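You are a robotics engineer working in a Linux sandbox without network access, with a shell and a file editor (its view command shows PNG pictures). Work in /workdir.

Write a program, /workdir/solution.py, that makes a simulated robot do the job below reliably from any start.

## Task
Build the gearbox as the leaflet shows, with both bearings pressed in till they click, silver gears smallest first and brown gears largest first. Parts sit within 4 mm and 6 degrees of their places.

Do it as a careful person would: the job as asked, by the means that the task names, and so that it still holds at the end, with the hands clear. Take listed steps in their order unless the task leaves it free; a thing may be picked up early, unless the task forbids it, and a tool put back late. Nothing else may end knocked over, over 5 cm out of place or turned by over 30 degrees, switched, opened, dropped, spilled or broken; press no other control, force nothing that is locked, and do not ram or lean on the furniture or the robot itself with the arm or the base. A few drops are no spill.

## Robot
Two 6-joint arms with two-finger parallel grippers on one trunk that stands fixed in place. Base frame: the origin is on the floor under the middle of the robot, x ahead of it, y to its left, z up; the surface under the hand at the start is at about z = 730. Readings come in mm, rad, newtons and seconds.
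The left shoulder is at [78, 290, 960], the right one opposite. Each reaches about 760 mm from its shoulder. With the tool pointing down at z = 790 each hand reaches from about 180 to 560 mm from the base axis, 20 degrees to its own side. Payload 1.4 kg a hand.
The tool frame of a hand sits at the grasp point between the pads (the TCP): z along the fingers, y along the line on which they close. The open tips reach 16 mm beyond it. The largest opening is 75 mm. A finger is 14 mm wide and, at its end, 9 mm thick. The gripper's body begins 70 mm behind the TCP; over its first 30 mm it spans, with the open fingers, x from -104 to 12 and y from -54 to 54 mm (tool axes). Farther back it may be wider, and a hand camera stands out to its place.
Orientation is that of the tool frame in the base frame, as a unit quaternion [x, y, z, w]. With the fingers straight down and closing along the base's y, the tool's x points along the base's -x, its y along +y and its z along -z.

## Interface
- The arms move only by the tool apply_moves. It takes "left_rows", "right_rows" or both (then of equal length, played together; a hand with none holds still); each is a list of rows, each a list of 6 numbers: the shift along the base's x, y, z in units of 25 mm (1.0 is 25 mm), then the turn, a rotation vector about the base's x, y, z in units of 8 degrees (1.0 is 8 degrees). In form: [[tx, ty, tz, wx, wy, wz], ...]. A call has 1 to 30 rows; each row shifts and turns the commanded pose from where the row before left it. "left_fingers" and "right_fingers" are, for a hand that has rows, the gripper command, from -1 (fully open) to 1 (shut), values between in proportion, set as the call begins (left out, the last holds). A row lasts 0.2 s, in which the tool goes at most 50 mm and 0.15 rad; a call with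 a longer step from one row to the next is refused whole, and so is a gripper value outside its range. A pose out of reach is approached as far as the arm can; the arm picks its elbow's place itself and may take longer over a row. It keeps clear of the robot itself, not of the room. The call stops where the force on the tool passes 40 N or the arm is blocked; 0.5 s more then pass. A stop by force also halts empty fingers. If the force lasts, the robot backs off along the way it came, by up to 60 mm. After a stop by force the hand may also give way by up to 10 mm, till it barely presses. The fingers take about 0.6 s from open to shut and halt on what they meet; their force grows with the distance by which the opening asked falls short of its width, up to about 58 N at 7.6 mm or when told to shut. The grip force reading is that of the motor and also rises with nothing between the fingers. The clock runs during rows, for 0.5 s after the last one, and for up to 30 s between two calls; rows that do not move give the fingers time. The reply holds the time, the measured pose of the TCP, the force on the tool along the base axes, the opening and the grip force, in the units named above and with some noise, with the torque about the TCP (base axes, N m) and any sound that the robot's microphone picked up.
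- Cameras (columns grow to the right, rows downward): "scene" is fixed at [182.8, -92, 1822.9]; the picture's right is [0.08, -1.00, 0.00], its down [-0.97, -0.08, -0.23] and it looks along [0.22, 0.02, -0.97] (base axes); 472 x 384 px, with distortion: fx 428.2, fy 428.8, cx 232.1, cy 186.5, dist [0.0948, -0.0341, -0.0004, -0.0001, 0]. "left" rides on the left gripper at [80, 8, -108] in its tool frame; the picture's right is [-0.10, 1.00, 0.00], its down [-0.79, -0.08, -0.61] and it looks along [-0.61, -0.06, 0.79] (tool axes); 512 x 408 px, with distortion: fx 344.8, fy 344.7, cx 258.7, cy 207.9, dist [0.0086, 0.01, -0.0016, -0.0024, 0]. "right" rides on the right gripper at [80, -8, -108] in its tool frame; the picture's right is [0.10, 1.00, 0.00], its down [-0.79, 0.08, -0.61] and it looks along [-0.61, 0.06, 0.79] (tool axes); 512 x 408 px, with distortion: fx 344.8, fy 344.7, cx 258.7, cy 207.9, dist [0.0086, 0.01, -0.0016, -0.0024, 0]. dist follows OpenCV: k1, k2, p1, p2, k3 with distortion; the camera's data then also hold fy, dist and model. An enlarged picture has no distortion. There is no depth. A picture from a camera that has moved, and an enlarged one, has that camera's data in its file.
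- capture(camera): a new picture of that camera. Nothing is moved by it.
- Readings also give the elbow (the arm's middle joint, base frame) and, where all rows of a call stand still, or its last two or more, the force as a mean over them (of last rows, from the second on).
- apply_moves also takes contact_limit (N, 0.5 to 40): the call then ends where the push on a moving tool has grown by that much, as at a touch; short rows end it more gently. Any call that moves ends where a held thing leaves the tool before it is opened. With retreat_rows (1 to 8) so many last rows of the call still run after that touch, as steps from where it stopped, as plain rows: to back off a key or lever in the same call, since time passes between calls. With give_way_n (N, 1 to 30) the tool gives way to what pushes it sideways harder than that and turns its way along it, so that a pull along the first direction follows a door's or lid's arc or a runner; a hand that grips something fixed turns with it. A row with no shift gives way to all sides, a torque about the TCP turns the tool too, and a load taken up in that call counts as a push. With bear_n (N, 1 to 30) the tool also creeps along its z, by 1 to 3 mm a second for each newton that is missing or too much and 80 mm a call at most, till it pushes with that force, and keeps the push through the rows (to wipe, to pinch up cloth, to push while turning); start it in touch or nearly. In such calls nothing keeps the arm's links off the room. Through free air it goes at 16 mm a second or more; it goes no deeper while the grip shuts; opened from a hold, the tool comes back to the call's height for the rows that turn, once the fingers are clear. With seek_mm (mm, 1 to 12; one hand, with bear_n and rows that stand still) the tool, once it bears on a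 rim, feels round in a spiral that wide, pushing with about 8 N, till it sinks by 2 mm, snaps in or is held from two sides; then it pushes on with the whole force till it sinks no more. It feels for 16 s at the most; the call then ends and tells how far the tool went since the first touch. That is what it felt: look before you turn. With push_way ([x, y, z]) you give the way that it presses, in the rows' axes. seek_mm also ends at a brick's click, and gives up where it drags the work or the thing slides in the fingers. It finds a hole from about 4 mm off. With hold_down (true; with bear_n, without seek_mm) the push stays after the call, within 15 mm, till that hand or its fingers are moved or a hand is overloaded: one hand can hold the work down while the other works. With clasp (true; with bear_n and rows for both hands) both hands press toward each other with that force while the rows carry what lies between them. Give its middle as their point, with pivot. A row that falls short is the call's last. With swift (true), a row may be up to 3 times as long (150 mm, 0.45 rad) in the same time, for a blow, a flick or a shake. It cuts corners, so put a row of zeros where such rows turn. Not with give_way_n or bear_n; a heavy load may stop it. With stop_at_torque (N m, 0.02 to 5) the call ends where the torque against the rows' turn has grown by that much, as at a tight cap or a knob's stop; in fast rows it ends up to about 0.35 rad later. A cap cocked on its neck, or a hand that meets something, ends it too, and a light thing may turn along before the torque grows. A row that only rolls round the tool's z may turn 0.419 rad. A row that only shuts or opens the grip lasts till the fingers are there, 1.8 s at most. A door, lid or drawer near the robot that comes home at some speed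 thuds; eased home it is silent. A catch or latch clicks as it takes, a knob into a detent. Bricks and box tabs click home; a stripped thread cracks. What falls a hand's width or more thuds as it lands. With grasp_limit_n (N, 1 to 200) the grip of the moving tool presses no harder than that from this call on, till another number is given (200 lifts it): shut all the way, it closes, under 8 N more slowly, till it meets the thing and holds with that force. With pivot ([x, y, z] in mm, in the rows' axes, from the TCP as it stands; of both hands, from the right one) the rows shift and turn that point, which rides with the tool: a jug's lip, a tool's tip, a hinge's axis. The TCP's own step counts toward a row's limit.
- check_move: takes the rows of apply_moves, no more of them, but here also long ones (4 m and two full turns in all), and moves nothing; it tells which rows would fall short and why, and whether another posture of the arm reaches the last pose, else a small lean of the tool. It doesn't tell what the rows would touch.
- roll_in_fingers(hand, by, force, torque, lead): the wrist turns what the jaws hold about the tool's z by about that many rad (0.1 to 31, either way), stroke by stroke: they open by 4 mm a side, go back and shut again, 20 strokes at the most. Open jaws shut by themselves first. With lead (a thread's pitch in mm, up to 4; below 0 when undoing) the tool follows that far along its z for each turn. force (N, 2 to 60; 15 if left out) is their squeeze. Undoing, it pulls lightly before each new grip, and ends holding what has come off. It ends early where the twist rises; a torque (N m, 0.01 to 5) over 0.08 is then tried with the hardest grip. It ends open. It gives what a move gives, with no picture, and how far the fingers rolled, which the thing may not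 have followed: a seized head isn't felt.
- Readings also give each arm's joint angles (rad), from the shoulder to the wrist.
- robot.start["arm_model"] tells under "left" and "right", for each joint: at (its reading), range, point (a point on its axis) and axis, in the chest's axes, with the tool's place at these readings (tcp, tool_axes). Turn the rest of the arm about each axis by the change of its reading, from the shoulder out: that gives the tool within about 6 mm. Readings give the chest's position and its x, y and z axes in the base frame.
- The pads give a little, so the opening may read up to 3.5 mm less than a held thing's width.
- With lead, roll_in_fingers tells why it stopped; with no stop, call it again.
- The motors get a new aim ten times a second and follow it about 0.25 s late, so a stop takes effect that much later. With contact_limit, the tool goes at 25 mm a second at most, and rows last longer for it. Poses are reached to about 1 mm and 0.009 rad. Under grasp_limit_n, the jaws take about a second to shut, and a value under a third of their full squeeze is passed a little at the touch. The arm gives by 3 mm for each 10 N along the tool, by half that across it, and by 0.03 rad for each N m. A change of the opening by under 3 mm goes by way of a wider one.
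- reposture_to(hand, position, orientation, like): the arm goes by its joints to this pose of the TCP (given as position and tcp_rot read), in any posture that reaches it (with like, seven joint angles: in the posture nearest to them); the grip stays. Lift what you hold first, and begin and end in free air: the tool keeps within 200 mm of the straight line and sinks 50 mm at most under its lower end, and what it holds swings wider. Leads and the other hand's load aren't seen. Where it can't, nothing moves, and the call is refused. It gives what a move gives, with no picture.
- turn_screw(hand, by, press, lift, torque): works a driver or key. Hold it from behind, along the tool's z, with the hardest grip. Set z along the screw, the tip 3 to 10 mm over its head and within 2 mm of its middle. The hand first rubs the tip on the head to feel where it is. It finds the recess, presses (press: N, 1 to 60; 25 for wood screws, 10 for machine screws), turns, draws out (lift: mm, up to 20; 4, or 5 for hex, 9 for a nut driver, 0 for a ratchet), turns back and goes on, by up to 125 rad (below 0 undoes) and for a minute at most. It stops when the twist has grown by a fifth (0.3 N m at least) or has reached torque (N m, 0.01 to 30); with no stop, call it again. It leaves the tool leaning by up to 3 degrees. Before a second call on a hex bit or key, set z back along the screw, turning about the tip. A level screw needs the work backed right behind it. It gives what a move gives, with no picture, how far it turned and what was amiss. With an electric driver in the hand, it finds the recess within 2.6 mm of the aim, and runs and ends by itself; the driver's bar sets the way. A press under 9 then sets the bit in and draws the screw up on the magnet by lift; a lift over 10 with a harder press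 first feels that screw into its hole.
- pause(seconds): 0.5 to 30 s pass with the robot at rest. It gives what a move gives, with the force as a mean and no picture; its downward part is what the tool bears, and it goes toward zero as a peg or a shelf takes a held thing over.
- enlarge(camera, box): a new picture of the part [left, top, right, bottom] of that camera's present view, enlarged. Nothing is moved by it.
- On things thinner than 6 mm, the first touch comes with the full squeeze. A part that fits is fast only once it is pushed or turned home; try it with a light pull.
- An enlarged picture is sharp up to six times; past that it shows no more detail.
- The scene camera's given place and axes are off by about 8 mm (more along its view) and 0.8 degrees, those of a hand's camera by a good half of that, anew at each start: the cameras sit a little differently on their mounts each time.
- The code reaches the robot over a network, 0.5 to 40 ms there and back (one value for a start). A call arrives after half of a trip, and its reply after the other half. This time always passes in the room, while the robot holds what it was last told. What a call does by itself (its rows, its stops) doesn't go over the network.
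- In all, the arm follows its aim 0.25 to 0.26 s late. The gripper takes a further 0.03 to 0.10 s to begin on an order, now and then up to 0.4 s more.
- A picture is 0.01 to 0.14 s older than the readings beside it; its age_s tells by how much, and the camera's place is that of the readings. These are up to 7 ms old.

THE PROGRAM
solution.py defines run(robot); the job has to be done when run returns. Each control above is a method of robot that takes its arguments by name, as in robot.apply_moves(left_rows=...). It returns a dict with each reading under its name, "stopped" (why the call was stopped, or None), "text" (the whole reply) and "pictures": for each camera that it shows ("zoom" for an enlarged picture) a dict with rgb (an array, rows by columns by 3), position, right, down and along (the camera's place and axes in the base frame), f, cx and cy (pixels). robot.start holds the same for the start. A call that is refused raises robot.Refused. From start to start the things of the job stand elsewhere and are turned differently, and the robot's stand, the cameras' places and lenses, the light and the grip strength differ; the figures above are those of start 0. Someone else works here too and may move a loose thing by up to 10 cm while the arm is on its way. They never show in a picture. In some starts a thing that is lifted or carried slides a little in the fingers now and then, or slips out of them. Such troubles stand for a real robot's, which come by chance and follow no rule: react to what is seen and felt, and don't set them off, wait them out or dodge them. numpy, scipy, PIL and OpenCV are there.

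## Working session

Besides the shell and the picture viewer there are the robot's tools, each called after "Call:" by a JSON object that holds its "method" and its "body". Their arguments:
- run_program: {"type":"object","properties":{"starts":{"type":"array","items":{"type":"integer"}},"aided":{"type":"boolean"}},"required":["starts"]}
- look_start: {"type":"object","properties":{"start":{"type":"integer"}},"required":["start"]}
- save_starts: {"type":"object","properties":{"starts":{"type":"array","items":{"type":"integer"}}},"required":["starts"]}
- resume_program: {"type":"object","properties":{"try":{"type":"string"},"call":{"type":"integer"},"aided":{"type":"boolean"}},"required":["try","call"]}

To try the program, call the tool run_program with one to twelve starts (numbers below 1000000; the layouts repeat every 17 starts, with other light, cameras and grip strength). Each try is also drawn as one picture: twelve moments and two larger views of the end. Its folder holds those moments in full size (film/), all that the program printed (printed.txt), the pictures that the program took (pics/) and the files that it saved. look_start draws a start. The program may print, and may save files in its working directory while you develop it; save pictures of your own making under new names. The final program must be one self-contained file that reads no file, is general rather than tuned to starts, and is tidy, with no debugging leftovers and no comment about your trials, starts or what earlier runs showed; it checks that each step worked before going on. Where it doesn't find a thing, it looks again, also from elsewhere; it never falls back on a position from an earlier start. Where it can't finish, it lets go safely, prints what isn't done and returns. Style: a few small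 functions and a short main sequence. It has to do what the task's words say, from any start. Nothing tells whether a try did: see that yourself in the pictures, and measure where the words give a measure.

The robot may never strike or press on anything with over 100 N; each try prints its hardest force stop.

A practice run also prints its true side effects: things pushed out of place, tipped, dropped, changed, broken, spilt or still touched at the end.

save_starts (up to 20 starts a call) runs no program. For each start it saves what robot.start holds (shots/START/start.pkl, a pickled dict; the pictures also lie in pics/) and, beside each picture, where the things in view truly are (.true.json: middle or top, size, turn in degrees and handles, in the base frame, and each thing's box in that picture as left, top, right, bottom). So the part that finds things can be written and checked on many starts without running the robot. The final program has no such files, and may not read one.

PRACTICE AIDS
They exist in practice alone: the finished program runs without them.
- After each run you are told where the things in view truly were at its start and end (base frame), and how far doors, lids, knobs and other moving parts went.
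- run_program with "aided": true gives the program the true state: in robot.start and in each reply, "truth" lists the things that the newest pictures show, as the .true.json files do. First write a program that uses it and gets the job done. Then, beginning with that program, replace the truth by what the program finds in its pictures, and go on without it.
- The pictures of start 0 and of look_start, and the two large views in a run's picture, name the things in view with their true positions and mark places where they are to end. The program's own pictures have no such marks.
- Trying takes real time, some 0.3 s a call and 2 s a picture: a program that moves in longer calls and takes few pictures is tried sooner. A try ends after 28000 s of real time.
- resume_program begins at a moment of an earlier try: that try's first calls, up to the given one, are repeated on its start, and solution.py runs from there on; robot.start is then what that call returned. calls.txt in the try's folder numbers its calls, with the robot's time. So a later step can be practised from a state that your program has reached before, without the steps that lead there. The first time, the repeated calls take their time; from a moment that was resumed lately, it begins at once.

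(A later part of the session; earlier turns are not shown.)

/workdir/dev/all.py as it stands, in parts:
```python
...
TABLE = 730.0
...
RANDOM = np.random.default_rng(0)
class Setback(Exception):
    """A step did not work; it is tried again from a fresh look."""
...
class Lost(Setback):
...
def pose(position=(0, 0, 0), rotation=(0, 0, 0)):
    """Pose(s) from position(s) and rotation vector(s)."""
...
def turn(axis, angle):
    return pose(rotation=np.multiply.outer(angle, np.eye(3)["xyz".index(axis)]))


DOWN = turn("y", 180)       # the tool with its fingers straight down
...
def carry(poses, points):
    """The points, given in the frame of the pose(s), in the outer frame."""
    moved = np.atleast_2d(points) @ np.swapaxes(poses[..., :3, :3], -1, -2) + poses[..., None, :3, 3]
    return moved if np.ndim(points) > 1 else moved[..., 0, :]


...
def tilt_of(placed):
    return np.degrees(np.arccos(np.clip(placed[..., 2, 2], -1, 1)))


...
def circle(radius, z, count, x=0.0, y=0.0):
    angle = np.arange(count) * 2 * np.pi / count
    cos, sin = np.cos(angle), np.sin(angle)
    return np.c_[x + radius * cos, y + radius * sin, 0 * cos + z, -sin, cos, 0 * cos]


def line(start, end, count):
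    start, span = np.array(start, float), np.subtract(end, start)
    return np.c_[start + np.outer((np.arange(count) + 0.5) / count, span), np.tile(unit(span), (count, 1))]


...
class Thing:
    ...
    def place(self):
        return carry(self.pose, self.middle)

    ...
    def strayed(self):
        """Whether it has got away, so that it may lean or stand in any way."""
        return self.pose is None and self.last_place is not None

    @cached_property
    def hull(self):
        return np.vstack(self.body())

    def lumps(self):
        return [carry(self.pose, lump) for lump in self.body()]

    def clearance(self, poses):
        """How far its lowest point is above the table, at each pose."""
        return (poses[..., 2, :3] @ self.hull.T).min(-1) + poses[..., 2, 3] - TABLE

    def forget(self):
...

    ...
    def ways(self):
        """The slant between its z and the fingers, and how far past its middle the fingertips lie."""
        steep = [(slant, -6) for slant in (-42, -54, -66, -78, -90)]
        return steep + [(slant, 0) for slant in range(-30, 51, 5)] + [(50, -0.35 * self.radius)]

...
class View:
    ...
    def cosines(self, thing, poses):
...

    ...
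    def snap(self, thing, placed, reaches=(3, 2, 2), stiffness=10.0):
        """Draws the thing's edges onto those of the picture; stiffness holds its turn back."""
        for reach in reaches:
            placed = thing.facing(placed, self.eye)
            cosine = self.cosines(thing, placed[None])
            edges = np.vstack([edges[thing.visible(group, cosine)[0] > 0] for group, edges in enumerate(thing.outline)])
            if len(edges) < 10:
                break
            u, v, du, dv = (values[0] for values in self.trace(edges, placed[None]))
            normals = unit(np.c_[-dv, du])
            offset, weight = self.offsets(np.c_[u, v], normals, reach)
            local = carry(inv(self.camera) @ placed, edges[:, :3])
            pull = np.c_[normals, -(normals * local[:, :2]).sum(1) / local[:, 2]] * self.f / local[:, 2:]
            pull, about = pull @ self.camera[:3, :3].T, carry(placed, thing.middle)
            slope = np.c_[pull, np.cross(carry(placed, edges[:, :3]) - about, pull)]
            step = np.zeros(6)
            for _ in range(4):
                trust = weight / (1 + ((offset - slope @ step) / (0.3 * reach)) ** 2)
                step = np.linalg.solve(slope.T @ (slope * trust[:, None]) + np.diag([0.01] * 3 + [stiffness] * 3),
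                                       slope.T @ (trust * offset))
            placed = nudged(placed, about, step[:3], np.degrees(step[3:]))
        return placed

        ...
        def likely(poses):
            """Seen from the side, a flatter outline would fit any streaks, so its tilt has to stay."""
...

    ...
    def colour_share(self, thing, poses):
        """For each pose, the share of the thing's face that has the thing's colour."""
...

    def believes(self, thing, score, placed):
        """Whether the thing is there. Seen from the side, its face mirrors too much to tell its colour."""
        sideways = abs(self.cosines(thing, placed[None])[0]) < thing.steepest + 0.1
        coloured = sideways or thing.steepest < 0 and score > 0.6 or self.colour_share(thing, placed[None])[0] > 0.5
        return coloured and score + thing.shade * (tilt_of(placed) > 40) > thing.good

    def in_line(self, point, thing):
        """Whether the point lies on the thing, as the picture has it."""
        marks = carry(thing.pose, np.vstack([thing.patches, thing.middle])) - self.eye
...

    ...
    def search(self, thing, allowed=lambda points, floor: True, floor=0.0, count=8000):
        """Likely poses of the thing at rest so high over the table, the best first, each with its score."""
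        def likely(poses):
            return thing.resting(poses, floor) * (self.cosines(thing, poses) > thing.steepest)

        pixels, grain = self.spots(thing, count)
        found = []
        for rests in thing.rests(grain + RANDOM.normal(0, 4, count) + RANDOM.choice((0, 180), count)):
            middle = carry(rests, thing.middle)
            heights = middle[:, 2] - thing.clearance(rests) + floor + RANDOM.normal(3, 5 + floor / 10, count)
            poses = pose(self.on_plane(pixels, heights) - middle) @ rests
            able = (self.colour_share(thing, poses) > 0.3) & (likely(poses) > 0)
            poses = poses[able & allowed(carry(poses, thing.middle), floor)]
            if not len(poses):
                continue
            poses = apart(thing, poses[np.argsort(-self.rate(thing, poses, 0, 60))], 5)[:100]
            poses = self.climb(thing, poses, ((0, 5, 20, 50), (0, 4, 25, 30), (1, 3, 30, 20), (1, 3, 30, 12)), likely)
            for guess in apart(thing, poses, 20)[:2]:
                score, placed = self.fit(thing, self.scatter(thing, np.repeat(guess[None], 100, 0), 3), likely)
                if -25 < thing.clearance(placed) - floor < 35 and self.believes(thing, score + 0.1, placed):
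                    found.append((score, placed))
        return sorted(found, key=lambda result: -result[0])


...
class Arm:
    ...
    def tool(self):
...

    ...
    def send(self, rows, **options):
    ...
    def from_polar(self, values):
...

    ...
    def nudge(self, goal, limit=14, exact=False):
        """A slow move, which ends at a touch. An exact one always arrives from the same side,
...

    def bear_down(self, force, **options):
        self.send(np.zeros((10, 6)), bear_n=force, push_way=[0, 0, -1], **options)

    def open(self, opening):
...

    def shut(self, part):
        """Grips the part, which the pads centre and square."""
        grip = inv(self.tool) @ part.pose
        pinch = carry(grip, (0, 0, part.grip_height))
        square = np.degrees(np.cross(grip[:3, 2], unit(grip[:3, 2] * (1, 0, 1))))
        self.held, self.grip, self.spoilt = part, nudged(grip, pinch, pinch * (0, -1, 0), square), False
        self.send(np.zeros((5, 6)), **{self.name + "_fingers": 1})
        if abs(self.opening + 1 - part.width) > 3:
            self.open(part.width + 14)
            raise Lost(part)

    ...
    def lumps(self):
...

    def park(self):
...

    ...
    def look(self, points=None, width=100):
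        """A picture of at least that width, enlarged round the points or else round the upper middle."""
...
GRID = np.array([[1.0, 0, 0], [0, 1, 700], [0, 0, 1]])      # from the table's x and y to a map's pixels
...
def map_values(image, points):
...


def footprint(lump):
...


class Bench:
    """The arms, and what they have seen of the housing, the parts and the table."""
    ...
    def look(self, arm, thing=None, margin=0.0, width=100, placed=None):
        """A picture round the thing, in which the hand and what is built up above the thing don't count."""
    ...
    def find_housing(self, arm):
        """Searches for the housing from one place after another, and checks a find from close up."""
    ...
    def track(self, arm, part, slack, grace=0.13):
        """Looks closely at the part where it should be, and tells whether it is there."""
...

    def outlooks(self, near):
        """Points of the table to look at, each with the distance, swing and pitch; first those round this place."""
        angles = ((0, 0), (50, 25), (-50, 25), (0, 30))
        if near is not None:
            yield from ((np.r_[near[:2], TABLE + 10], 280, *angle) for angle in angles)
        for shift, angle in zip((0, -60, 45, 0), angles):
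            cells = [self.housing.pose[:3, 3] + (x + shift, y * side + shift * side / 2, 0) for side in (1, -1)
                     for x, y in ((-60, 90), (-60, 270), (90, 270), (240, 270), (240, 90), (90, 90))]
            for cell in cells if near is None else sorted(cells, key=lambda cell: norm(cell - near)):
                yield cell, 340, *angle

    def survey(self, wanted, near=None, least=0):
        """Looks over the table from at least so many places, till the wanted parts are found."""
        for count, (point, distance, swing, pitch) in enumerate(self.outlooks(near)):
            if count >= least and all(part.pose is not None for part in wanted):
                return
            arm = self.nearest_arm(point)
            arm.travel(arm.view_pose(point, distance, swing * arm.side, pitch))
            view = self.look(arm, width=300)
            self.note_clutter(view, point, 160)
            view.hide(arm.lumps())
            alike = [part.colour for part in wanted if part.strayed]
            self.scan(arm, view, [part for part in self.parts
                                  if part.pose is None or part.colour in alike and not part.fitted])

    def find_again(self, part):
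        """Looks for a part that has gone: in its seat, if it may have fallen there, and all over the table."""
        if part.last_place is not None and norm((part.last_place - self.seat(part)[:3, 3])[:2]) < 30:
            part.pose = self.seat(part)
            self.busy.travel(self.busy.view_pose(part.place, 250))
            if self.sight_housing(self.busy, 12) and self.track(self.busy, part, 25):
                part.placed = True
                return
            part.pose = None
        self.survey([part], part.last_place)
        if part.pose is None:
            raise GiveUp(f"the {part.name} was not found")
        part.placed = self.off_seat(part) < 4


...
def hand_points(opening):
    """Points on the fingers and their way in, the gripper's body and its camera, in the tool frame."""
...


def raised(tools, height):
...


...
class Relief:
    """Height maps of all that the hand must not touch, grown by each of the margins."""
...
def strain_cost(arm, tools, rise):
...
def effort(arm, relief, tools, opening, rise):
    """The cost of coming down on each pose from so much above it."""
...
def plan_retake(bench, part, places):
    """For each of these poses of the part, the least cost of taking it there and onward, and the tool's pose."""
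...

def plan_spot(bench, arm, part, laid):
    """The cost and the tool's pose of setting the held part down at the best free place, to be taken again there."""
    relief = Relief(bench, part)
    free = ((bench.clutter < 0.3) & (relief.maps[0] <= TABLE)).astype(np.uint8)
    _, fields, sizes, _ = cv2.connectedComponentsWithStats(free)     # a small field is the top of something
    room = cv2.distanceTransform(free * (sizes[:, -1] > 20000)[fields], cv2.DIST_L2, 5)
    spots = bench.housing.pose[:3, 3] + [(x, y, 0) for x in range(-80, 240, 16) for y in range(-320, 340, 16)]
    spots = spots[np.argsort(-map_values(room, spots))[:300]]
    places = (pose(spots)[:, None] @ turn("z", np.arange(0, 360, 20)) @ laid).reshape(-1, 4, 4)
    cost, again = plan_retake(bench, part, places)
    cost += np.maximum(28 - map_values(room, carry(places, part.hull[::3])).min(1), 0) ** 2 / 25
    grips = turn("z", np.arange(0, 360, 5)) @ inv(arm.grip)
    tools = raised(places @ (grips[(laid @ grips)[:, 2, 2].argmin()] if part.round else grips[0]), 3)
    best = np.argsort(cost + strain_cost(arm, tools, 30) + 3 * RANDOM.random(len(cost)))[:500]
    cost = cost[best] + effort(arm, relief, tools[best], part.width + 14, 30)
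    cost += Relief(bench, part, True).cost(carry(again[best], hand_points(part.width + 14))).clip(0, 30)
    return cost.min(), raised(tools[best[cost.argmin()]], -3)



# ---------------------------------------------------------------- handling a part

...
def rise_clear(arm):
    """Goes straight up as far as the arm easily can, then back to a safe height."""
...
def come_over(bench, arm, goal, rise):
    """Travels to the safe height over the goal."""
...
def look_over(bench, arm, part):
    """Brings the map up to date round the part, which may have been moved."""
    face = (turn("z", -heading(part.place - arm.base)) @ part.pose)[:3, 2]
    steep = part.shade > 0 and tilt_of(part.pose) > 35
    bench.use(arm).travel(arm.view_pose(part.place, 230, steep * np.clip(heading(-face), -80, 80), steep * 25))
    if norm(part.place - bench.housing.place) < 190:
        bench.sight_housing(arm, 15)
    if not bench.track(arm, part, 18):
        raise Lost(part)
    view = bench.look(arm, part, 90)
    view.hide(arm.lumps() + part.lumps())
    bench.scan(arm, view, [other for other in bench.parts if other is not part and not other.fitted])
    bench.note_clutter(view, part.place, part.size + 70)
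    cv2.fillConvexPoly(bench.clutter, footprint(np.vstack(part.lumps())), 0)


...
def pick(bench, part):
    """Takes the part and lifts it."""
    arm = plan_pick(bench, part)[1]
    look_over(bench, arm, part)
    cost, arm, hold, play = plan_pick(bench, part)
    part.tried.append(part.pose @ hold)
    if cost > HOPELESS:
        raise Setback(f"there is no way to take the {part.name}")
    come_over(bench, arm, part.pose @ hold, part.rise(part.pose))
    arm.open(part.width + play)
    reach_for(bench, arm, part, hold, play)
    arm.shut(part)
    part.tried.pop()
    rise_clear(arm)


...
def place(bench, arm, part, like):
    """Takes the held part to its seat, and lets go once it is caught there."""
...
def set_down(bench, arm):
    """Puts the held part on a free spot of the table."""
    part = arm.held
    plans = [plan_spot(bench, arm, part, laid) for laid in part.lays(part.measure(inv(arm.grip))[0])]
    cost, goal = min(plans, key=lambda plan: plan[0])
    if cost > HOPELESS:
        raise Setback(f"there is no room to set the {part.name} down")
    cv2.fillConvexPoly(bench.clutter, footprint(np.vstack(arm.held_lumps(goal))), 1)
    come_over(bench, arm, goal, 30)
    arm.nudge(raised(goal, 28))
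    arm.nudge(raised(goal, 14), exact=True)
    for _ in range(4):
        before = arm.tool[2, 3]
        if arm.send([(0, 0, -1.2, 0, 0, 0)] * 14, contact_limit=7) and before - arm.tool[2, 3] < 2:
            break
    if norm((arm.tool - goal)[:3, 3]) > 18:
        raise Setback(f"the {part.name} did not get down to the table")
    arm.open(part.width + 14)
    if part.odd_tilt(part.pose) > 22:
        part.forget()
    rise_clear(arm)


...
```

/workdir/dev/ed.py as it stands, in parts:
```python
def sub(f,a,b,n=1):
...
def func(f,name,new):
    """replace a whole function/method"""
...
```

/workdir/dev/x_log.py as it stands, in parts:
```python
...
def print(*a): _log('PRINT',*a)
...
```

```bash
cd /workdir/src; sed -n 232,322p b_models.py; cd ../dev; cat mk.py x_log.py ov.sh tl.sh ed.py; ls /workdir /workdir/dev
```

```text
class Bridge(Thing):
    round, colour, shown, curved = False, "silver", 0.6, 0.0
    grip_height, entry = 4.0, 19.0
    HOLES = ((-78, 4.6), (-21.6, 6.3), (21.6, 6.3), (78, 4.6))

    def __init__(self, name, seat):
        super().__init__(name, 9.0, 12.0, seat)
        self.size, self.guides = 55.0, np.array([(0, -60, 0), (0, 60, 0)])
        rings = [circle(radius, z, count, y=y) for y, bore in self.HOLES
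                 for radius, z, count in ((13.95, 12, 32), (bore + 1.6, 12, 20), (bore, 10.1, 20))]
        sides = [line((x, start, 10.8), (x, end, 10.8), 10)
                 for x in (-8.6, 8.6) for start, end in ((-66, -34), (-9, 9), (34, 66))]
        edges = np.vstack(rings + sides)
        self.outline = [edges[edges[:, 1] < 0], edges[edges[:, 1] > 0]]
        self.patches = np.array([(0, y, 11) for y in (-60, -50, -40, -4, 4, 40, 50, 60)], float)

    def ways(self):
        return [(slant, offset) for slant in range(-30, 46, 5) for offset in (0, 50, -50)]

    def rests(self, grain):
        leans = [RANDOM.normal(0, (15, 25, 0), (len(grain), 3)) for _ in range(3 * self.strayed)]
        return [turn("z", grain + 90) @ pose(rotation=lean) for lean in [(0, 0, 0)] + leans]

    def body(self):
        bar = np.array([(x, y, z) for x in (-9, 9) for y in (-78, 78) for z in (1, 11)], float)
        return [bar] + [np.vstack([circle(14, z, 12, y=y)[:, :3] for z in (0, 12)]) for y, _ in self.HOLES]


class Housing(Thing):
    round, good, shown = False, 0.5, 0.3
    BOSSES = [(side * x, y) for x, y in ((56.4, 0), (34.6, 84), (41.8, -84.1)) for side in (1, -1)]
    WALLS = ((58.16, 98.2, 0.672), (52.27, 91.62, 0.617))
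    POCKETS = ((21.6, 18), (-21.6, 24))

    def __init__(self):
        super().__init__("housing", 75.0, 40.0)
        parts = []
        for side in (1, -1):
            parts += [line((74.3 * side, -112, 8), (74.3 * side, 112, 8), 30),
                      line((-72, 114.2 * side, 8), (72, 114.2 * side, 8), 20),
                      circle(7.3, 8, 14, 63, 103.2 * side), circle(7.3, 8, 14, -63, 103.2 * side),
                      circle(6.9, 77, 20, y=78 * side), circle(2.5, 85.5, 10, y=78 * side)]
        for x, y in self.BOSSES:
            parts += [circle(7.2, 29.3, 14, x, y), circle(3.3, 29.3, 10, x, y)]
        for wall in (self.wall(*shape) for shape in self.WALLS):
            parts.append(wall[norm(wall[:, None, :2] - self.BOSSES, axis=2).min(1) > 10])
        self.edges = np.vstack(parts + [circle(radius, 29.1, 40, y=y) for y, radius in self.POCKETS])

    def seen_from(self, eye):
        """Leaves out the edges that the wall hides from this point of its frame, and adds the flanks of the posts."""
        points = self.edges[:, :3]
        shares = (np.arange(13, 30, 4)[:, None] - points[:, 2]) / (eye[2] - points[:, 2])
        x, y, _ = np.moveaxis(points + shares[..., None] * (eye - points), -1, 0)
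        hidden = (points[:, 2] < 20) & (abs(x / (58 - 0.0665 * y)) ** 3 + abs(y / 98) ** 3 < 1).any(0)
        flanks = []
        for foot in np.array([(0, -78, 0), (0, 78, 0)]):
            across = np.cross(unit(eye - foot - 60 * UP), UP)
            flanks += [line(foot + radius * unit(across) + low * UP, foot + radius * unit(across) + high * UP,
                            int(0.6 * (high - low) * norm(across) ** 4))
                       for radius, low, high in ((7, 30, 76), (-7, 30, 76), (4, 77, 84), (-4, 77, 84))]
        self.outline = [np.vstack([self.edges[~hidden]] + flanks)]

    @staticmethod
    def wall(width, length, power):
        angle = np.linspace(0, 2 * np.pi, 2001)
        y = length * np.sign(np.sin(angle)) * abs(np.sin(angle)) ** power
        x = (width - 0.0665 * y) * np.sign(np.cos(angle)) * abs(np.cos(angle)) ** power
        way = np.r_[0, np.cumsum(np.hypot(np.diff(x), np.diff(y)))]
        even = np.linspace(0, way[-1], 481)
        points = np.c_[np.interp(even, way, x), np.interp(even, way, y), 0 * even + 29.1]
        return np.c_[points[1::3], unit(points[2::3] - points[:-1:3])]

    def rests(self, grain):
        return [pose(rotation=RANDOM.normal(0, (3, 3, 6), (len(grain), 3)))]

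    def body(self):
        def prism(ring, top):
            return np.vstack([np.c_[ring[:, :2], 0 * ring[:, 0] + z] for z in (0, top)])
        plate = np.array([(75, 115), (-75, 115), (-75, -115), (75, -115)])
        wall = np.stack([self.wall(*shape)[::5] for shape in self.WALLS], 1)
        posts = ([(x, y, 7.2, 30) for x, y in self.BOSSES] + [(x, y, 7.3, 15) for x in (-63, 63) for y in (-103, 103)]
                 + [(0, y, radius, 29.5) for y, radius in self.POCKETS] + [(0, -78, 7, 87), (0, 78, 7, 87)])
        return ([prism(plate, 8)] + [prism(np.vstack(piece), 30) for piece in zip(wall, np.roll(wall, 1, 0))]
                + [prism(circle(radius, 0, 12, x, y), top) for x, y, radius, top in posts])


class Fingers(Thing):
    """The outline of both fingers as their camera sees it, in the tool frame."""
    round, good, steepest = False, 0.7, -1
    CORNERS = np.array([(-34.9, 0, -24.6), (-7.3, 0.2, 16), (5.3, 0.1, 16.1), (6.2, 2.7, 16.2),
                        (6.3, 7.6, -11.9), (7.5, 18.8, -41)])
import glob,sys
src=''.join(open(f).read() for f in sorted(glob.glob('/workdir/src/[a-y]_*.py')))
for f in sys.argv[1:]: src+='\n\n'+open(f).read()
open('/workdir/solution.py','w').write(src.rstrip('\n')+'\n'); compile(src,'s','exec'); print(src.count('\n'),'lines')
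# ---- development logging (not part of the final program)
import pickle as _pk, time as _t, os as _os, builtins as _b, traceback as _tb
cv2.setNumThreads(1); np.set_printoptions(precision=1,suppress=True,linewidth=200)
_out=open('log.txt','w'); _os.makedirs('v',exist_ok=True); _S=dict(n=0,t=0,calls=0,bench=None)
def _log(*a): _b.print('%6.1f'%_S['t'],*a,file=_out,flush=True)
def print(*a): _log('PRINT',*a)
def _wrap(owner,name,before=None,after=None):
    f=owner[name] if isinstance(owner,dict) else getattr(owner,name)
    def g(*a,**k):
        if before: before(*a,**k)
        r=f(*a,**k)
        if after: after(r,*a,**k)
        return r
    owner.__setitem__(name,g) if isinstance(owner,dict) else setattr(owner,name,g)
def _look(v,arm,*a,**k):
    _S['n']+=1; v.n=_S['n']
    _pk.dump(dict(jpg=cv2.imencode('.jpg',v.rgb,[1,95])[1],f=v.f,cx=v.lens[0,2],cy=v.lens[1,2],camera=v.camera,tool=arm.tool,w=arm.opening,h=arm.name),open('v/%d.pkl'%v.n,'wb'))
_wrap(Arm,'look',after=_look)
def _follow(r,v,th,placed,slack):
    _pk.dump((th.name,r[1],placed,r[0],slack,np.packbits(v.shown>0)),open('v/%d.fit'%v.n,'wb'))
    _log('  see#%d'%v.n,th.name,'%.2f'%r[0],'c%.1f'%v.colour_share(th,r[1][None])[0],carry(r[1],th.middle),'d',carry(r[1],th.middle)-carry(placed,th.middle),'tilt %.1f'%tilt_of(r[1]))
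_wrap(View,'follow',after=_follow)
def _send(r,arm,rows,**o):
    p=arm.reply; _S['t']=p['time']; rows=np.array(rows,float); extra=[l for l in p['text'].split('\n') if not l.startswith(('time','left','right','chest','stopped','picture')) and ':' in l and 'head pan' not in l or 'seek' in l]
    _log(' ',arm.name[0],'rows',len(rows),rows.sum(0),o or '','->',arm.tool[:3,3],'F',np.array(p[arm.name+'_force']),'w',arm.opening,'s%.2f'%arm.strain(arm.tool),('STOP '+r.split(': ',1)[-1][:32]) if r else '',*extra)
def _noted(r,arm,reply):
    if 'heard' in reply['text']: _log('SOUND',reply['text'].partition('heard:')[2].partition('\n')[0],'clicks',arm.clicks)
_wrap(Arm,'note',after=_noted)
_wrap(Arm,'send',after=_send)
_G=globals()
def _plan(r,bench,part,*a,**k):
    T=part.pose@r[2]; _log(' plan',part.name,'cost %.1f'%r[0],r[1].name,'slant %.0f'%np.degrees(np.arctan2(-r[2][2,0],-r[2][2,2])),'off %.0f'%part.measure(r[2])[1],'pitch %.0f'%(180-tilt_of(T)),'head %.0f'%heading(-T[:3,0]),'skew %.0f'%np.degrees(r[2][2,1]),'play',r[3],'at',part.place)
_wrap(_G,'plan_pick',after=_plan)
_wrap(_G,'steer',after=lambda r,*a,**k:_log(' steer off %.2f'%r))
_wrap(_G,'inspect',after=lambda r,b,p:_log(' MISFIT',p.name,r<1,p.place-carry(b.seat(p),p.middle),'%.1f'%tilt_of(p.pose)))
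def _gauge(r,b,arm,*a):
    if arm.held and r:
        T=arm.tool@arm.grip; S=arm.held.turned_like(b.seat(arm.held),T); _log('   err',(carry(T,arm.held.guides)-carry(S,arm.held.guides)).ravel(),'tilt %.1f'%tilt_of(T))
_wrap(Bench,'sight_housing',after=_gauge)
_wrap(_G,'check_hold',after=lambda r,arm,*a:_log(' hold',arm.held.name,carry(arm.grip,(0,0,arm.held.grip_height)),'slant %.1f side %.1f'%(arm.held.measure(inv(arm.grip))[0],np.degrees(arm.grip[1,2])),'w',arm.opening))
for _n in('pick','place','press','set_down','drag','inspect','deliver','make_fast'):
    if _n in _G: _wrap(_G,_n,before=lambda *a,_n=_n,**k:_log('==',_n,*[x.name for x in a if hasattr(x,'name')],'calls',_S['calls']))
_wrap(Bench,'survey',before=lambda *a,**k:_log('== survey'),after=lambda r,b,*a,**k:_log(' map','; '.join(f"{p.name} {None if p.pose is None else np.round(p.place).astype(int)} {p.score:.2f}" for p in b.parts if not p.fitted)))
_wrap(Bench,'__init__',after=lambda r,b,*a:_S.update(bench=b))
class _Counter:
    def __init__(s,r): s._r=r
    def __getattr__(s,n):
        f=getattr(s._r,n)
        if not callable(f) or isinstance(f,type): return f
        def g(*a,**k): _S['calls']+=1; r=f(*a,**k); _S['rt']=r.get('time',_S.get('rt')); return r
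        return g
def _save(bench,*a,**k):
    th=lambda p:{k:v for k,v in p.__dict__.items() if k in('pose','score','last_place','placed','fitted','tried','detour','in_the_way','steps')}
    ar=lambda a:{k:(v.name if k=='held' and v else v) for k,v in a.__dict__.items() if k not in('robot','reply')}
    _os.makedirs('st',exist_ok=True)
    _pk.dump(dict(parts=[th(p) for p in bench.parts],housing=bench.housing.pose,arms=[ar(a) for a in bench.arms],busy=bench.busy.name,clutter=cv2.imencode('.png',(bench.clutter*255).astype(np.uint8))[1]),open('st/%d_%.1f.pkl'%(_S['calls'],_S['rt']),'wb'))
for _n in('pick','deliver','make_fast'): _wrap(_G,_n,before=_save)
_binit=Bench.__init__
def _resume(b,robot):
    if robot.start['time']<1: return _binit(b,robot)
    import glob
    f=sorted(glob.glob('/workdir/runs/*_start%s*/st/*_%.1f.pkl'%(_os.getcwd().split('start')[-1].split('_')[0].split('/')[0] if 'start' in _os.getcwd() else '',robot.start['time'])))[-1]; D=_pk.load(open(f,'rb')); _log('RESUME',f); _S['resumed']=1
    b.housing,b.parts=Housing(),leaflet_parts(); b.housing.pose=D['housing']; b.arms=[]; b.clutter=cv2.imdecode(D['clutter'],0).astype(np.float32)/255
    for p,d in zip(b.parts,D['parts']): p.__dict__.update(d)
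    for d in D['arms']:
        a=Arm.__new__(Arm); a.__dict__.update(d); a.robot=robot; a.clicks=d.get('clicks',OLD_CLICKS*(a.name=='left')); a.held={p.name:p for p in b.parts}.get(a.held); b.arms.append(a)
    r=robot.pause(seconds=.5); _S['calls']+=int(f.split('/')[-1].split('_')[0])
    for a in b.arms: a.note(r)
    b.busy=[a for a in b.arms if a.name==D['busy']][0]; _S['bench']=b; _fh,_sv=b.find_housing,b.survey
    b.find_housing=lambda arm:None; b.survey=lambda w,*a:None if w is b.parts else _sv(w,*a)
Bench.__init__=_resume
_work=work_on
def work_on(bench,part):
    _work(bench,part)
    if part.name==STOP_AFTER and part.fitted: raise GiveUp('dev stop')
STOP_AFTER=None; OLD_CLICKS=0
_si=shut_in
def shut_in(b,p): return p.in_the_way if _S.get('resumed') else _si(b,p)
_run=run
def run(robot):
    t=_t.time()
    try: _run(_Counter(robot))
    except Exception: _log(_tb.format_exc()); _b.print('CRASH')
    b=_S['bench']; _b.print('fitted',sum(p.fitted for p in b.parts),'loose',b.loose()); _log('END real %.0f'%(_t.time()-t),'cpu %.0f'%_t.process_time(),'calls',_S['calls'],'fitted',sum(p.fitted for p in b.parts),'clicks',sum(a.clicks for a in b.arms),'housing',b.housing.pose[:3,3]); cv2.imwrite('clutter.png',(b.clutter*255).astype(np.uint8))
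_wrap(View,'search',after=lambda r,v,th,*a,**k:r and getattr(th,'strayed',False) and _log('  find#%d'%v.n,th.name,*a[1:],' | '.join('%.2f %s t%.0f'%(s,carry(T,th.middle).round(),tilt_of(T)) for s,T in r[:3])))
#!/bin/bash
# ov.sh RUN: troubles and end of each log
for d in /workdir/runs/$1*; do echo "## $(basename $d)"; grep -E "PRINT|END|Error|== (set_down|survey|drag)|MISFIT.*False" $d/log.txt | sed -e 's/  */ /g' -e 's/PRINT //' -e 's/Trying again: //' | cut -c1-150 | head -${2:-14}; done
#!/bin/bash
# tl.sh RUN from to [all]: the log between two times
f=$(ls -d /workdir/runs/$1* | tail -1)/log.txt
awk -v a=$2 -v b=$3 -v all=$4 '$1>=a && $1<=b && (all || !(/ rows /&&!/\{/&&!/STOP/))' $f | sed -e "s/{'contact_limit': \([0-9]*\)}/L\1/" -e "s/'push_way': \[0, 0, -1\]//" -e 's/\[0. 0. 0. 0. 0. 0.\]//' -e "s/the [a-z]* tool went since the first touch/went/" -e "s/{'[a-z]*_fingers': \(-*[0-9]*\.*[0-9]\{0,2\}\)[0-9]*}/fingers \1/" -e 's/  */ /g' -e 's/\[ /[/g' -e 's/the force on the tool changed by/force/' | cut -c1-200
def sub(f,a,b,n=1):
    p=[g for g in __import__('glob').glob('/workdir/src/'+f+'_*.py')][0] if len(f)==1 else f
    s=open(p).read(); assert a in s,(f,a); open(p,'w').write(s.replace(a,b) if n==0 else s.replace(a,b,n))
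def func(f,name,new):
    """replace a whole function/method"""
    import re
    p=[g for g in __import__('glob').glob('/workdir/src/'+f+'_*.py')][0]; s=open(p).read()
    m=re.search(r'^( *)def '+name+r'\(',s,re.M); ind=m[1]
    e=re.search(r'\n+(?= {0,%d}\S)'%len(ind),s[m.end():]); end=m.end()+e.start() if e else len(s.rstrip('\n'))
    if new.strip(): s=s[:m.start()]+new.strip('\n')+s[end:]
    else: s=s[:m.start()].rstrip('\n')+s[end:]
    open(p,'w').write(s)
/workdir:
dev
pics
runs
shots
solution.py
src
src_024
src_029
start0

/workdir/dev:
G.pkl
K.pkl
P.pkl
P2.pkl
R260.pkl
V.pkl
__pycache__
all.py
ba.py
base.py
best9.pkl
c1.py
c10.py
c11.py
c12.py
c13.py
c14.py
c15.py
c16.py
c17.py
c18.py
c19.py
c2.py
c20.py
c21.py
c22.py
c23.py
c24.py
c25.py
c26.py
c27.py
c28.py
c3.py
c4.py
c5.py
c6.py
c7.py
c8.py
c9.py
ed.py
edge.py
g1.py
g2.py
g3.py
g4.py
g5.py
geo.py
hmodel.py
hmodel2.py
kin.py
lg.sh
lib.py
lv.py
m0.png
m1.png
m2.png
mk.py
mont.py
ov.sh
q.py
t.png
t1.png
t1.py
t2.png
t2.py
t3.py
t4.py
t5.py
t6.py
t7.py
t8.py
tile.py
tl.sh
truths.py
v1.py
v2.py
v3.py
v3r.py
v3v.py
v4.py
v5.py
v6.py
x_finger.py
x_log.py
x_probe.py
x_stair.py
x_steer.py
x_survey.py
```

```bash
cd /workdir; cp -r src src_031; cd dev; cat lib.py | head -40; cat c28.py; cat x_probe.py | head -30; grep -h " hold " ../runs/03*/log.txt ../runs/029*/log.txt | awk '{n=$3" "$4; if($5!~/\[/) n=n" "$5; w=$NF; if(!(n in lo)||w<lo[n])lo[n]=w; if(w>hi[n])hi[n]=w; c[n]++} END{for(n in c) print n,c[n],lo[n],hi[n]}' | sort | head -30
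```

```text
import glob, json, pickle, sys, time
src=''.join(open(f).read() for f in sorted(glob.glob('/workdir/src/[a-y]_*.py')))
exec(compile(src,'/workdir/dev/all.py','exec')); open('/workdir/dev/all.py','w').write(src)
from tile import tile
np.set_printoptions(precision=2,suppress=True,linewidth=200)
cv2.setNumThreads(1)
def camT(p):
    T=np.eye(4); T[:3,:3]=Rotation.from_matrix(np.c_[p['right'],p['down'],p['along']]).as_matrix(); T[:3,3]=p['position']; return T
def loadpic(f):
    p=json.load(open(f[:-4]+'.json')); p['rgb']=cv2.imread(f)[:,:,::-1].copy(); return p
def draw(view,thing,T,s=1,col=(0,255,0),im=None):
    if im is None: im=cv2.resize(view.rgb[:,:,::-1],None,fx=s,fy=s,interpolation=cv2.INTER_CUBIC)
    if thing is None: return im
    T=thing.facing(T,view.eye); c=view.cosines(thing,T[None]); E=np.vstack([e[thing.visible(g,c)[0]>0] for g,e in enumerate(thing.outline)])
    for u in (view.pixels(carry(T,E[:,:3]))+.5)*s-.5:
        if np.abs(u).max()<1e4: cv2.circle(im,(int(u[0]*16),int(u[1]*16)),12,col,-1,cv2.LINE_AA,4)
    return im
def short(n): return n.replace('red-sealed ','').replace('gear shaft','shaft').replace('shaft bridge','bridge')
def unpack(e,w=None):
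    v=View(dict(rgb=cv2.imdecode(e['jpg'],1),f=e['f'],cx=e['cx'],cy=e['cy']),e['camera']); v.hide([carry(e['tool'],l) for l in hand_lumps(e['w'])[:6]]); return v
def shade(v,im):
    s=im.shape[1]/v.shown.shape[1]; c=cv2.findContours((v.shown>0).astype(np.uint8),cv2.RETR_LIST,cv2.CHAIN_APPROX_SIMPLE)[0]
    return cv2.drawContours(im,[(k*s).astype(int) for k in c],-1,(255,128,0),1)
def truth(layout):
    T={}
    for f in glob.glob(f'/workdir/shots/{layout%17}/pics/*.true.json'):
        d=json.load(open(f)); d=d if isinstance(d,list) else d.get('things',d)
        for t in d: T[short(t['name'])]=t
    return T
from c21 import *
# room map and spot plan from a logged state
run,calls=sys.argv[1].split(':'); b=state(run,calls); D=pickle.load(open(glob.glob(f'/workdir/runs/{run}/st/{calls}_*.pkl')[0],'rb'))
d=[a for a in D['arms'] if a['held']][0]; arm=[a for a in b.arms if a.name==d['name']][0]; p=arm.held=[q for q in b.parts if q.name==d['held']][0]
im=cv2.cvtColor((b.clutter*255).astype(np.uint8),cv2.COLOR_GRAY2BGR); rel=Relief(b,p); im[rel.maps[0]>TABLE,0]=160
for l in p.lays(p.measure(inv(arm.grip))[0]):
  for k in range(2):
    c,g=plan_spot(b,arm,p,l); print('%.0f'%c,carry(g@arm.grip,p.middle),'strain %.2f'%arm.strain(g),'pitch %.0f'%tilt_of(g@DOWN))
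    if c<HOPELESS: cv2.polylines(im,[footprint(np.vstack(arm.held_lumps(g)))],True,(0,255,0),1)
im=im[200:1200,150:800]; cv2.imwrite('t.png',cv2.rotate(cv2.flip(im,0),cv2.ROTATE_90_COUNTERCLOCKWISE)[:,::-1])
import pickle
def run(robot):
    out=[]; arm=Arm(robot,'left'); T0=arm.read_tool(); R=np.random.default_rng(1)
    while len(out)<900:
        T=pose((R.uniform(205,360),R.uniform(-200,380),R.uniform(745,880)))@turn('z',R.uniform(-180,180))@turn('y',-R.uniform(-35,70))@turn('x',R.normal(0,5))@DOWN
        P=carry(T,np.array([(-108,58,-66),(-108,-58,-66),(16,58,-66),(16,-58,-66),(80,0,-108),(-44,0,-167)]))
        if arm.strain(T)>.95 or P[:,0].min()>235 or P[:,2].min()<740: continue
        r=robot.check_move(left_rows=[np.r_[(T-T0)[:3,3]/25,rotation_of(T@inv(T0))/8].tolist()])
        out.append((T,r['text']))
    pickle.dump(out,open('probe.pkl','wb'))
bridge [ 1. 2 17.0 17.2
bridge [ 1.4 2 17.0 17.2
bridge [ 1.9 2 16.7 16.7
bridge [ 2. 1 16.8 16.8
bridge [ 2.1 2 16.9 16.9
bridge [ 2.2 1 16.8 16.8
bridge [ 4.2 1 17.0 17.0
bridge [ 4.4 1 16.9 16.9
bridge [ 4.5 1 17.0 17.0
bridge [ 4.6 1 17.0 17.0
bridge [ 4.7 1 16.9 16.9
bridge [ 4.8 1 17.0 17.0
bridge [-0.2 -0.7 1 17.3 17.3
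bridge [-0.5 0.2 1 17.3 17.3
bridge [-0.7 -0.3 1 17.3 17.3
bridge [-1.6 -0.2 1 17.0 17.0
bridge [-43.2 0.1 1 17.1 17.1
brown shaft 28 19.0 19.7
large bearing 27 38.3 39.4
large brown gear 25 51.9 52.6
large silver gear 21 43.7 44.4
medium brown gear 25 45.3 46.3
medium silver gear 20 35.6 36.6
silver shaft 39 10.2 15.4
small bearing 31 26.1 27.1
small brown gear 20 37.2 37.7
small silver gear 23 28.9 33.1
```

```bash
cd /workdir/dev; cat > e1.py <<'EOF'
import sys; sys.path.insert(0,'/workdir/dev')
from ed import *
# --- strayed is a lasting flag
sub('b','''        """Whether it has got away, so that it may lean or stand in any way."""
        return self.pose is None and self.last_place is not None
''','''        """Whether it has once got away, so that it may lean or stand in any way."""
        return self.last_place is not None

    @property
    def doubtful(self):
        return self.pose is None or not self.fitted and self.score < self.good + 0.2
''')
func('c','believes','''
    def believes(self, thing, score, placed):
        """Whether the thing is there. Seen from the side, its face mirrors too much to tell its colour."""
        cosine, steep = self.cosines(thing, placed[None])[0], thing.strayed and tilt_of(placed) > 40
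        mirrors = cosine < thing.steepest + 0.1 or steep and thing.colour == "silver" or thing.steepest < 0 and score > 0.6
        coloured = mirrors or self.colour_share(thing, placed[None])[0] > 0.5
        return coloured and cosine > thing.steepest - 0.2 and score + thing.shade * steep > thing.good
''')
sub('c','if -25 < thing.clearance(placed) - floor < 35 and self.believes','if likely(placed[None])[0] > 0.3 and self.believes')
func('e','scan','''
    def scan(self, arm, view, parts, lead=0.0):
        """Searches the picture for these parts. A find at a new place is checked from close up,
        and has to lead the old one's score by so much."""
        floors = (0, 25, 50, 75) if self.parts[2].fitted else (0, 25)
        finds = [(score, part, seen) for part in parts for floor in (floors if part.strayed else [0])
                 for score, seen in view.search(part, self.may_rest, floor)]
        for score, part, seen in sorted(finds, key=lambda find: -find[0]):
            middle, before = carry(seen, part.middle), (part.pose, part.score)
            bar = 0 if part.pose is None else part.score + lead
            rivals = [other for other in self.parts
                      if other is not part and other.pose is not None and view.in_line(middle, other)]
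            same = part.pose is not None and norm(part.place - middle) < 30
            if part not in parts or any(score < (0.62 if part.strayed else rival.score) for rival in rivals):
                continue
            if part.pose is not None and score < max(part.good, 0 if same else part.score - 0.15):
                continue
            part.pose = seen
            if not (same and not part.doubtful or self.track(arm, part, 3, 0) and part.score > bar):
                part.pose, part.score = before
                continue
            parts = [other for other in parts if other is not part]
            for rival in rivals:
                if not rival.fitted and norm(rival.place - middle) < 0.7 * (rival.radius + part.radius):
                    rival.pose = None
''')
sub('e','''            self.scan(arm, view, [part for part in self.parts
                                  if part.pose is None or part.colour in alike and not part.fitted])''',
'''            self.scan(arm, view, [part for part in self.parts if part.pose is None or part in wanted and part.doubtful
                                  or part.colour in alike and not part.fitted])''')
sub('e','self.survey([part], part.last_place)','self.survey([part], part.last_place, least=part.steps // 2)')
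sub('g','if other is not part and not other.fitted])','if other is not part and not other.fitted], -0.1)')
sub('g','''    cv2.fillConvexPoly(bench.clutter, footprint(np.vstack(part.lumps())), 0)
''','''    bench.clear_round(part)
''')
sub('e','''    def outlooks(self''','''    def clear_round(self, part):
        """Takes the part's own edges off the map, and draws straight rims on where it hides them."""
        own = np.zeros_like(self.clutter)
        for lump in part.lumps():
            cv2.fillConvexPoly(own, footprint(lump), 1)
        own = cv2.dilate(own, cv2.getStructuringElement(cv2.MORPH_ELLIPSE, (13, 13))) > 0
        self.clutter[own] = 0
        left, top = np.maximum(part.place[:2] + GRID[:2, 2] - 130, 0).astype(int)
        window = np.s_[top:top + 260, left:left + 260]
        patch = self.clutter[window].copy()
        for end in np.round(20 * circle(1, 0, 72)[:36, :2]).astype(int):
            stroke = cv2.line(np.zeros((41, 41), np.uint8), 20 - end, 20 + end, 1)
            rims = cv2.dilate(cv2.erode(patch, stroke), stroke, iterations=2)
            self.clutter[window] = np.maximum(self.clutter[window], rims * own[window])

    def outlooks(self''')
sub('d','''        if abs(self.opening + 1 - part.width) > 3:
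            self.open(part.width + 14)
            raise Lost(part)''','''        if not -4 < self.opening - part.width < 0.4:
            self.open(part.width + 14)
            raise Setback(f"the fingers did not shut on the {part.name} alone")''')
sub('g','''        raise Setback(f"there is no way to take the {part.name}")''','''        part.forget()
        raise Setback(f"there is no way to take the {part.name}")''')
sub('b','''        return steep + [(slant, 0) for slant in range(-30, 51, 5)] + [(50, -0.35 * self.radius)]''',
'''        return steep + [(slant, 0) for slant in range(-30, 31, 5)] + [(slant, 2) for slant in (35, 40, 45, 50, 54)]''')
func('f','plan_spot','''
def plan_spot(bench, arm, part, laid):
    """The cost and the tool's pose of setting the held part down at the best free place, to be taken again there."""
    relief = Relief(bench, part)
    room = cv2.distanceTransform(((bench.clutter < 0.3) & (relief.maps[0] <= TABLE)).astype(np.uint8), cv2.DIST_L2, 5)
    _, fields, sizes, _ = cv2.connectedComponentsWithStats((room > 8).astype(np.uint8))
    room *= (sizes[:, -1] > 20000)[fields]      # a small field is the top of something
    spots = bench.housing.pose[:3, 3] + [(x, y, 0) for x in range(-80, 240, 16) for y in range(-320, 340, 16)]
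    spots = spots[np.argsort(-map_values(room, spots))[:300]]
    places = (pose(spots)[:, None] @ turn("z", np.arange(0, 360, 20)) @ laid).reshape(-1, 4, 4)
    cost, again = plan_retake(bench, part, places)
    cost += np.maximum(28 - map_values(room, carry(places, part.hull[::3])).min(1), 0) ** 2 / 25
    grips, hand = turn("z", np.arange(0, 360, 5)) @ inv(arm.grip), hand_points(part.width + 14)
    tools = places @ (grips[(laid @ grips)[:, 2, 2].argmin()] if part.round else grips[0])
    drop = max(TABLE - carry(tools[0], hand)[:, 2].min() - 2, 0)     # where the hand would meet the table first
    tools = raised(tools, drop + 3)
    best = np.argsort(cost + strain_cost(arm, tools, 30) + 3 * RANDOM.random(len(cost)))[:500]
    cost = cost[best] + effort(arm, relief, tools[best], part.width + 14, 30) + drop ** 2 / 4
    cost += Relief(bench, part, True).cost(carry(again[best], hand)).clip(0, 30)
    return cost.min(), raised(tools[best[cost.argmin()]], -3)
''')
sub('d','''    def bear_down(self''','''    def touch_down(self, level):
        """Sinks in small steps till the tool, which should come to a stand near this level, sinks no more."""
        heights = [np.inf] * 4
        while len(heights) < 20 and heights[-1] > level - 12:
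            self.send([(0, 0, -1.5, 0, 0, 0)] * 2, contact_limit=7)
            heights.append(self.tool[2, 3])
            steps = 4 if heights[-1] > level + 8 else 2
            if heights[-1 - steps] - heights[-1] < 1.2 * steps:
                return

    def bear_down(self''')
sub('g','''    for _ in range(4):
        before = arm.tool[2, 3]
        if arm.send([(0, 0, -1.2, 0, 0, 0)] * 14, contact_limit=7) and before - arm.tool[2, 3] < 2:
            break
    if norm((arm.tool - goal)[:3, 3]) > 18:
''','''    arm.touch_down(goal[2, 3])
    if (arm.tool - goal)[2, 3] > 16:
''')
EOF
python3 e1.py && cat > x_cam.py <<'EOF'
_run0=run
def run(robot):
    bench=Bench(robot); arm=bench.arms[0]
    for a in bench.arms: bench.find_housing(a)
    bench.survey(bench.parts,least=12)
    relief=Relief(bench,None); pts=hand_points(20)
    for pitch in (48,56,63,70):
        best=[]
        for a in bench.arms:
            c=np.array([a.from_polar(np.array([h,r,0,-pitch,0,0])) for h in range(-60,60,3) for r in range(400,640,15)])
            c=raised(c,TABLE+3-carry(c,pts)[...,2].min(-1))
            P=carry(c,pts); low=np.clip((TABLE+60-P[...,2])/20,0,1)
            cost=relief.cost(P)+strain_cost(a,c,40)+100*(map_values(cv2.dilate(bench.clutter,np.ones((15,15))),P)*low).max(-1)
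            best.append((cost.min(),a,c[cost.argmin()]))
        cost,arm,goal=min(best,key=lambda b:b[0])
        come_over(bench,arm,goal,30); arm.open(20); arm.nudge(raised(goal,30)); arm.nudge(raised(goal,20),exact=True)
        for k in range(22):
            s=arm.send([(0,0,-1.5,0,0,0)]*2,contact_limit=7); T=arm.tool
            _b.print(pitch,arm.name[0],'cost %.0f'%cost,'tip %.1f'%(carry(T,(7,0,16))[2]-TABLE),'cam %.1f'%(carry(T,(80,0,-108))[2]-TABLE),'model %.1f'%(carry(T,pts)[:,2].min()-TABLE),'pitch %.1f'%tilt_of(T@DOWN),'F',np.array(arm.reply[arm.name+'_force']),bool(s)) if k%2 or s else 0
            if arm.reply[arm.name+'_force'][2]>16: break
        arm.look(None,510); rise_clear(arm)
    arm.park()
EOF
python3 mk.py x_log.py x_cam.py
```

```text
1665 lines
```

Call:
{"method": "run_program", "body": {"starts": [0]}}

```text
start 0: the program ran to its end; ended at 273 s after 193 calls; force stops 0; side effects: none; picture: runs/032_start0/film.png
truly, at the start (base frame, mm): silver gear shaft middle [324.0, 161.0, 777.0], turned -79.0 degrees; small silver gear middle [271.0, -85.0, 736.0], turned -106.0 degrees; medium silver gear middle [510.0, -319.0, 736.0], turned 180.0 degrees; large silver gear middle [555.0, -241.0, 740.0], turned -61.0 degrees; brown gear shaft middle [272.0, 164.0, 769.0], turned -168.0 degrees; large brown gear middle [554.0, 60.0, 740.0], turned -5.0 degrees; medium brown gear middle [606.0, 319.0, 736.0], turned -103.0 degrees; small brown gear middle [338.0, -251.0, 736.0], turned -164.0 degrees; shaft bridge middle [420.0, -231.0, 736.0], turned -89.0 degrees; small red-sealed bearing middle [633.0, 134.0, 734.0], turned -151.0 degrees; large red-sealed bearing middle [538.0, 134.0, 740.0], turned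 179.0 degrees; cork clutch disc middle [368.0, -435.0, 744.0], turned -90.0 degrees; shaft block middle [376.0, 202.0, 742.0], turned -91.0 degrees; cork clutch disc middle [368.0, -579.0, 744.0], turned -76.0 degrees; ribbed drain board middle [440.0, -507.0, 736.0], turned -90.0 degrees; cork clutch disc middle [512.0, -435.0, 744.0], turned -62.0 degrees
truly, at the end (base frame, mm): silver gear shaft middle [324.0, 161.0, 777.0], turned -79.0 degrees; small silver gear middle [271.0, -85.0, 736.0], turned -106.0 degrees; medium silver gear middle [510.0, -319.0, 736.0], turned 180.0 degrees; large silver gear middle [555.0, -241.0, 740.0], turned -61.0 degrees; brown gear shaft middle [272.0, 164.0, 769.0], turned -168.0 degrees; large brown gear middle [554.0, 60.0, 740.0], turned -5.0 degrees; medium brown gear middle [606.0, 319.0, 736.0], turned -103.0 degrees; small brown gear middle [338.0, -251.0, 736.0], turned -164.0 degrees; shaft bridge middle [420.0, -231.0, 736.0], turned -89.0 degrees; small red-sealed bearing middle [633.0, 134.0, 734.0], turned -151.0 degrees; large red-sealed bearing middle [538.0, 134.0, 740.0], turned 179.0 degrees; yellow bump stop middle [340.0, 480.0, 741.0], turned -90.0 degrees; cork clutch disc middle [368.0, -435.0, 744.0], turned -90.0 degrees; cork clutch disc middle [368.0, -579.0, 744.0], turned -76.0 degrees; black spring cap middle [440.0, 460.0, 739.0], turned -90.0 degrees; ribbed drain board middle [440.0, -507.0, 736.0], turned -90.0 degrees
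del -0.4 pitch 48.4 F [-9.5 -1.3  8.5] True
48 l cost 37 tip -0.4 cam 27.5 model -0.4 pitch 48.4 F [-8.1 -0.9  8.7] True
48 l cost 37 tip -0.9 cam 27.1 model -0.9 pitch 48.3 F [-5.9 -0.3  7.9] True
48 l cost 37 tip -1.1 cam 26.8 model -1.1 pitch 48.4 F [-6.3  0.3  9. ] True
48 l cost 37 tip -1.7 cam 26.2 model -1.7 pitch 48.4 F [-9.6 -1.2  9.7] True
48 l cost 37 tip -1.5 cam 26.5 model -1.5 pitch 48.3 F [-9.3 -0.7  8.2] True
48 l cost 37 tip -1.8 cam 26.4 model -1.8 pitch 48.2 F [-10.7  -2.1  10.3] True
48 l cost 37 tip -1.7 cam 26.5 model -1.7 pitch 48.2 F [-10.2  -2.2   9.4] True
48 l cost 37 tip -1.5 cam 26.7 model -1.5 pitch 48.2 F [-9.4 -0.9  8.4] True
48 l cost 37 tip -1.1 cam 26.8 model -1.1 pitch 48.4 F [-8.3 -1.6  8.7] True
48 l cost 37 tip -1.5 cam 26.1 model -1.5 pitch 48.5 F [-8.5 -1.3  8. ] True
48 l cost 37 tip -1.1 cam 26.5 model -1.1 pitch 48.5 F [-8.5 -0.8  8.2] True
56 l cost 45 tip 23.4 cam 31.9 model 15.2 pitch 56.2 F [-1.4  0.6  1.8] False
56 l cost 45 tip 17.6 cam 26.0 model 9.3 pitch 56.2 F [-0.7 -0.2  1.9] False
56 l cost 45 tip 12.1 cam 20.3 model 3.6 pitch 56.3 F [-1.  0.  2.] False
56 l cost 45 tip 5.7 cam 13.5 model -3.2 pitch 56.4 F [-1.4 -0.1  1.1] False
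56 l cost 45 tip 2.2 cam 10.6 model -6.1 pitch 56.2 F [-2.  -0.5 13.2] True
56 l cost 45 tip 1.7 cam 10.8 model -5.9 pitch 55.9 F [-0.8 -1.4  9.9] True
56 l cost 45 tip 1.6 cam 10.7 model -6.0 pitch 55.9 F [ 0.1  0.2 11.1] True
56 l cost 45 tip 1.6 cam 10.6 model -6.1 pitch 55.9 F [-1.2 -0.2 12.7] True
56 l cost 45 tip 1.6 cam 10.6 model -6.0 pitch 55.9 F [-2.  -0.3 12.9] True
56 l cost 45 tip 1.4 cam 10.4 model -6.3 pitch 55.9 F [-2.3 -0.3 17.3] True
63 l cost 8 tip 46.3 cam 36.0 model 19.0 pitch 63.6 F [ 0.5 -0.7  1.9] False
63 l cost 8 tip 37.5 cam 27.4 model 10.4 pitch 63.5 F [-1.2  0.   1.8] False
63 l cost 8 tip 33.4 cam 23.4 model 6.3 pitch 63.5 F [-1.7  0.   2.2] False
63 l cost 8 tip 27.8 cam 17.8 model 0.8 pitch 63.5 F [-1.1  0.3  1.8] False
63 l cost 8 tip 24.3 cam 14.1 model -3.0 pitch 63.6 F [-2.4  0.5 13.6] True
63 l cost 8 tip 23.9 cam 13.6 model -3.4 pitch 63.6 F [-5.9  0.2 22.5] True
70 l cost 2 tip 60.4 cam 33.3 model 16.1 pitch 70.4 F [-0.8 -0.3  2.2] False
70 l cost 2 tip 55.1 cam 28.3 model 11.2 pitch 70.2 F [-0.4  0.2  2.5] False
70 l cost 2 tip 48.0 cam 21.3 model 4.2 pitch 70.2 F [-0.9  0.9  2. ] False
70 l cost 2 tip 44.3 cam 17.1 model -0.0 pitch 70.4 F [-0.3 -0.1  1.4] False
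70 l cost 2 tip 43.8 cam 16.4 model -0.7 pitch 70.5 F [-7.1 -0.8 20.7] True
```

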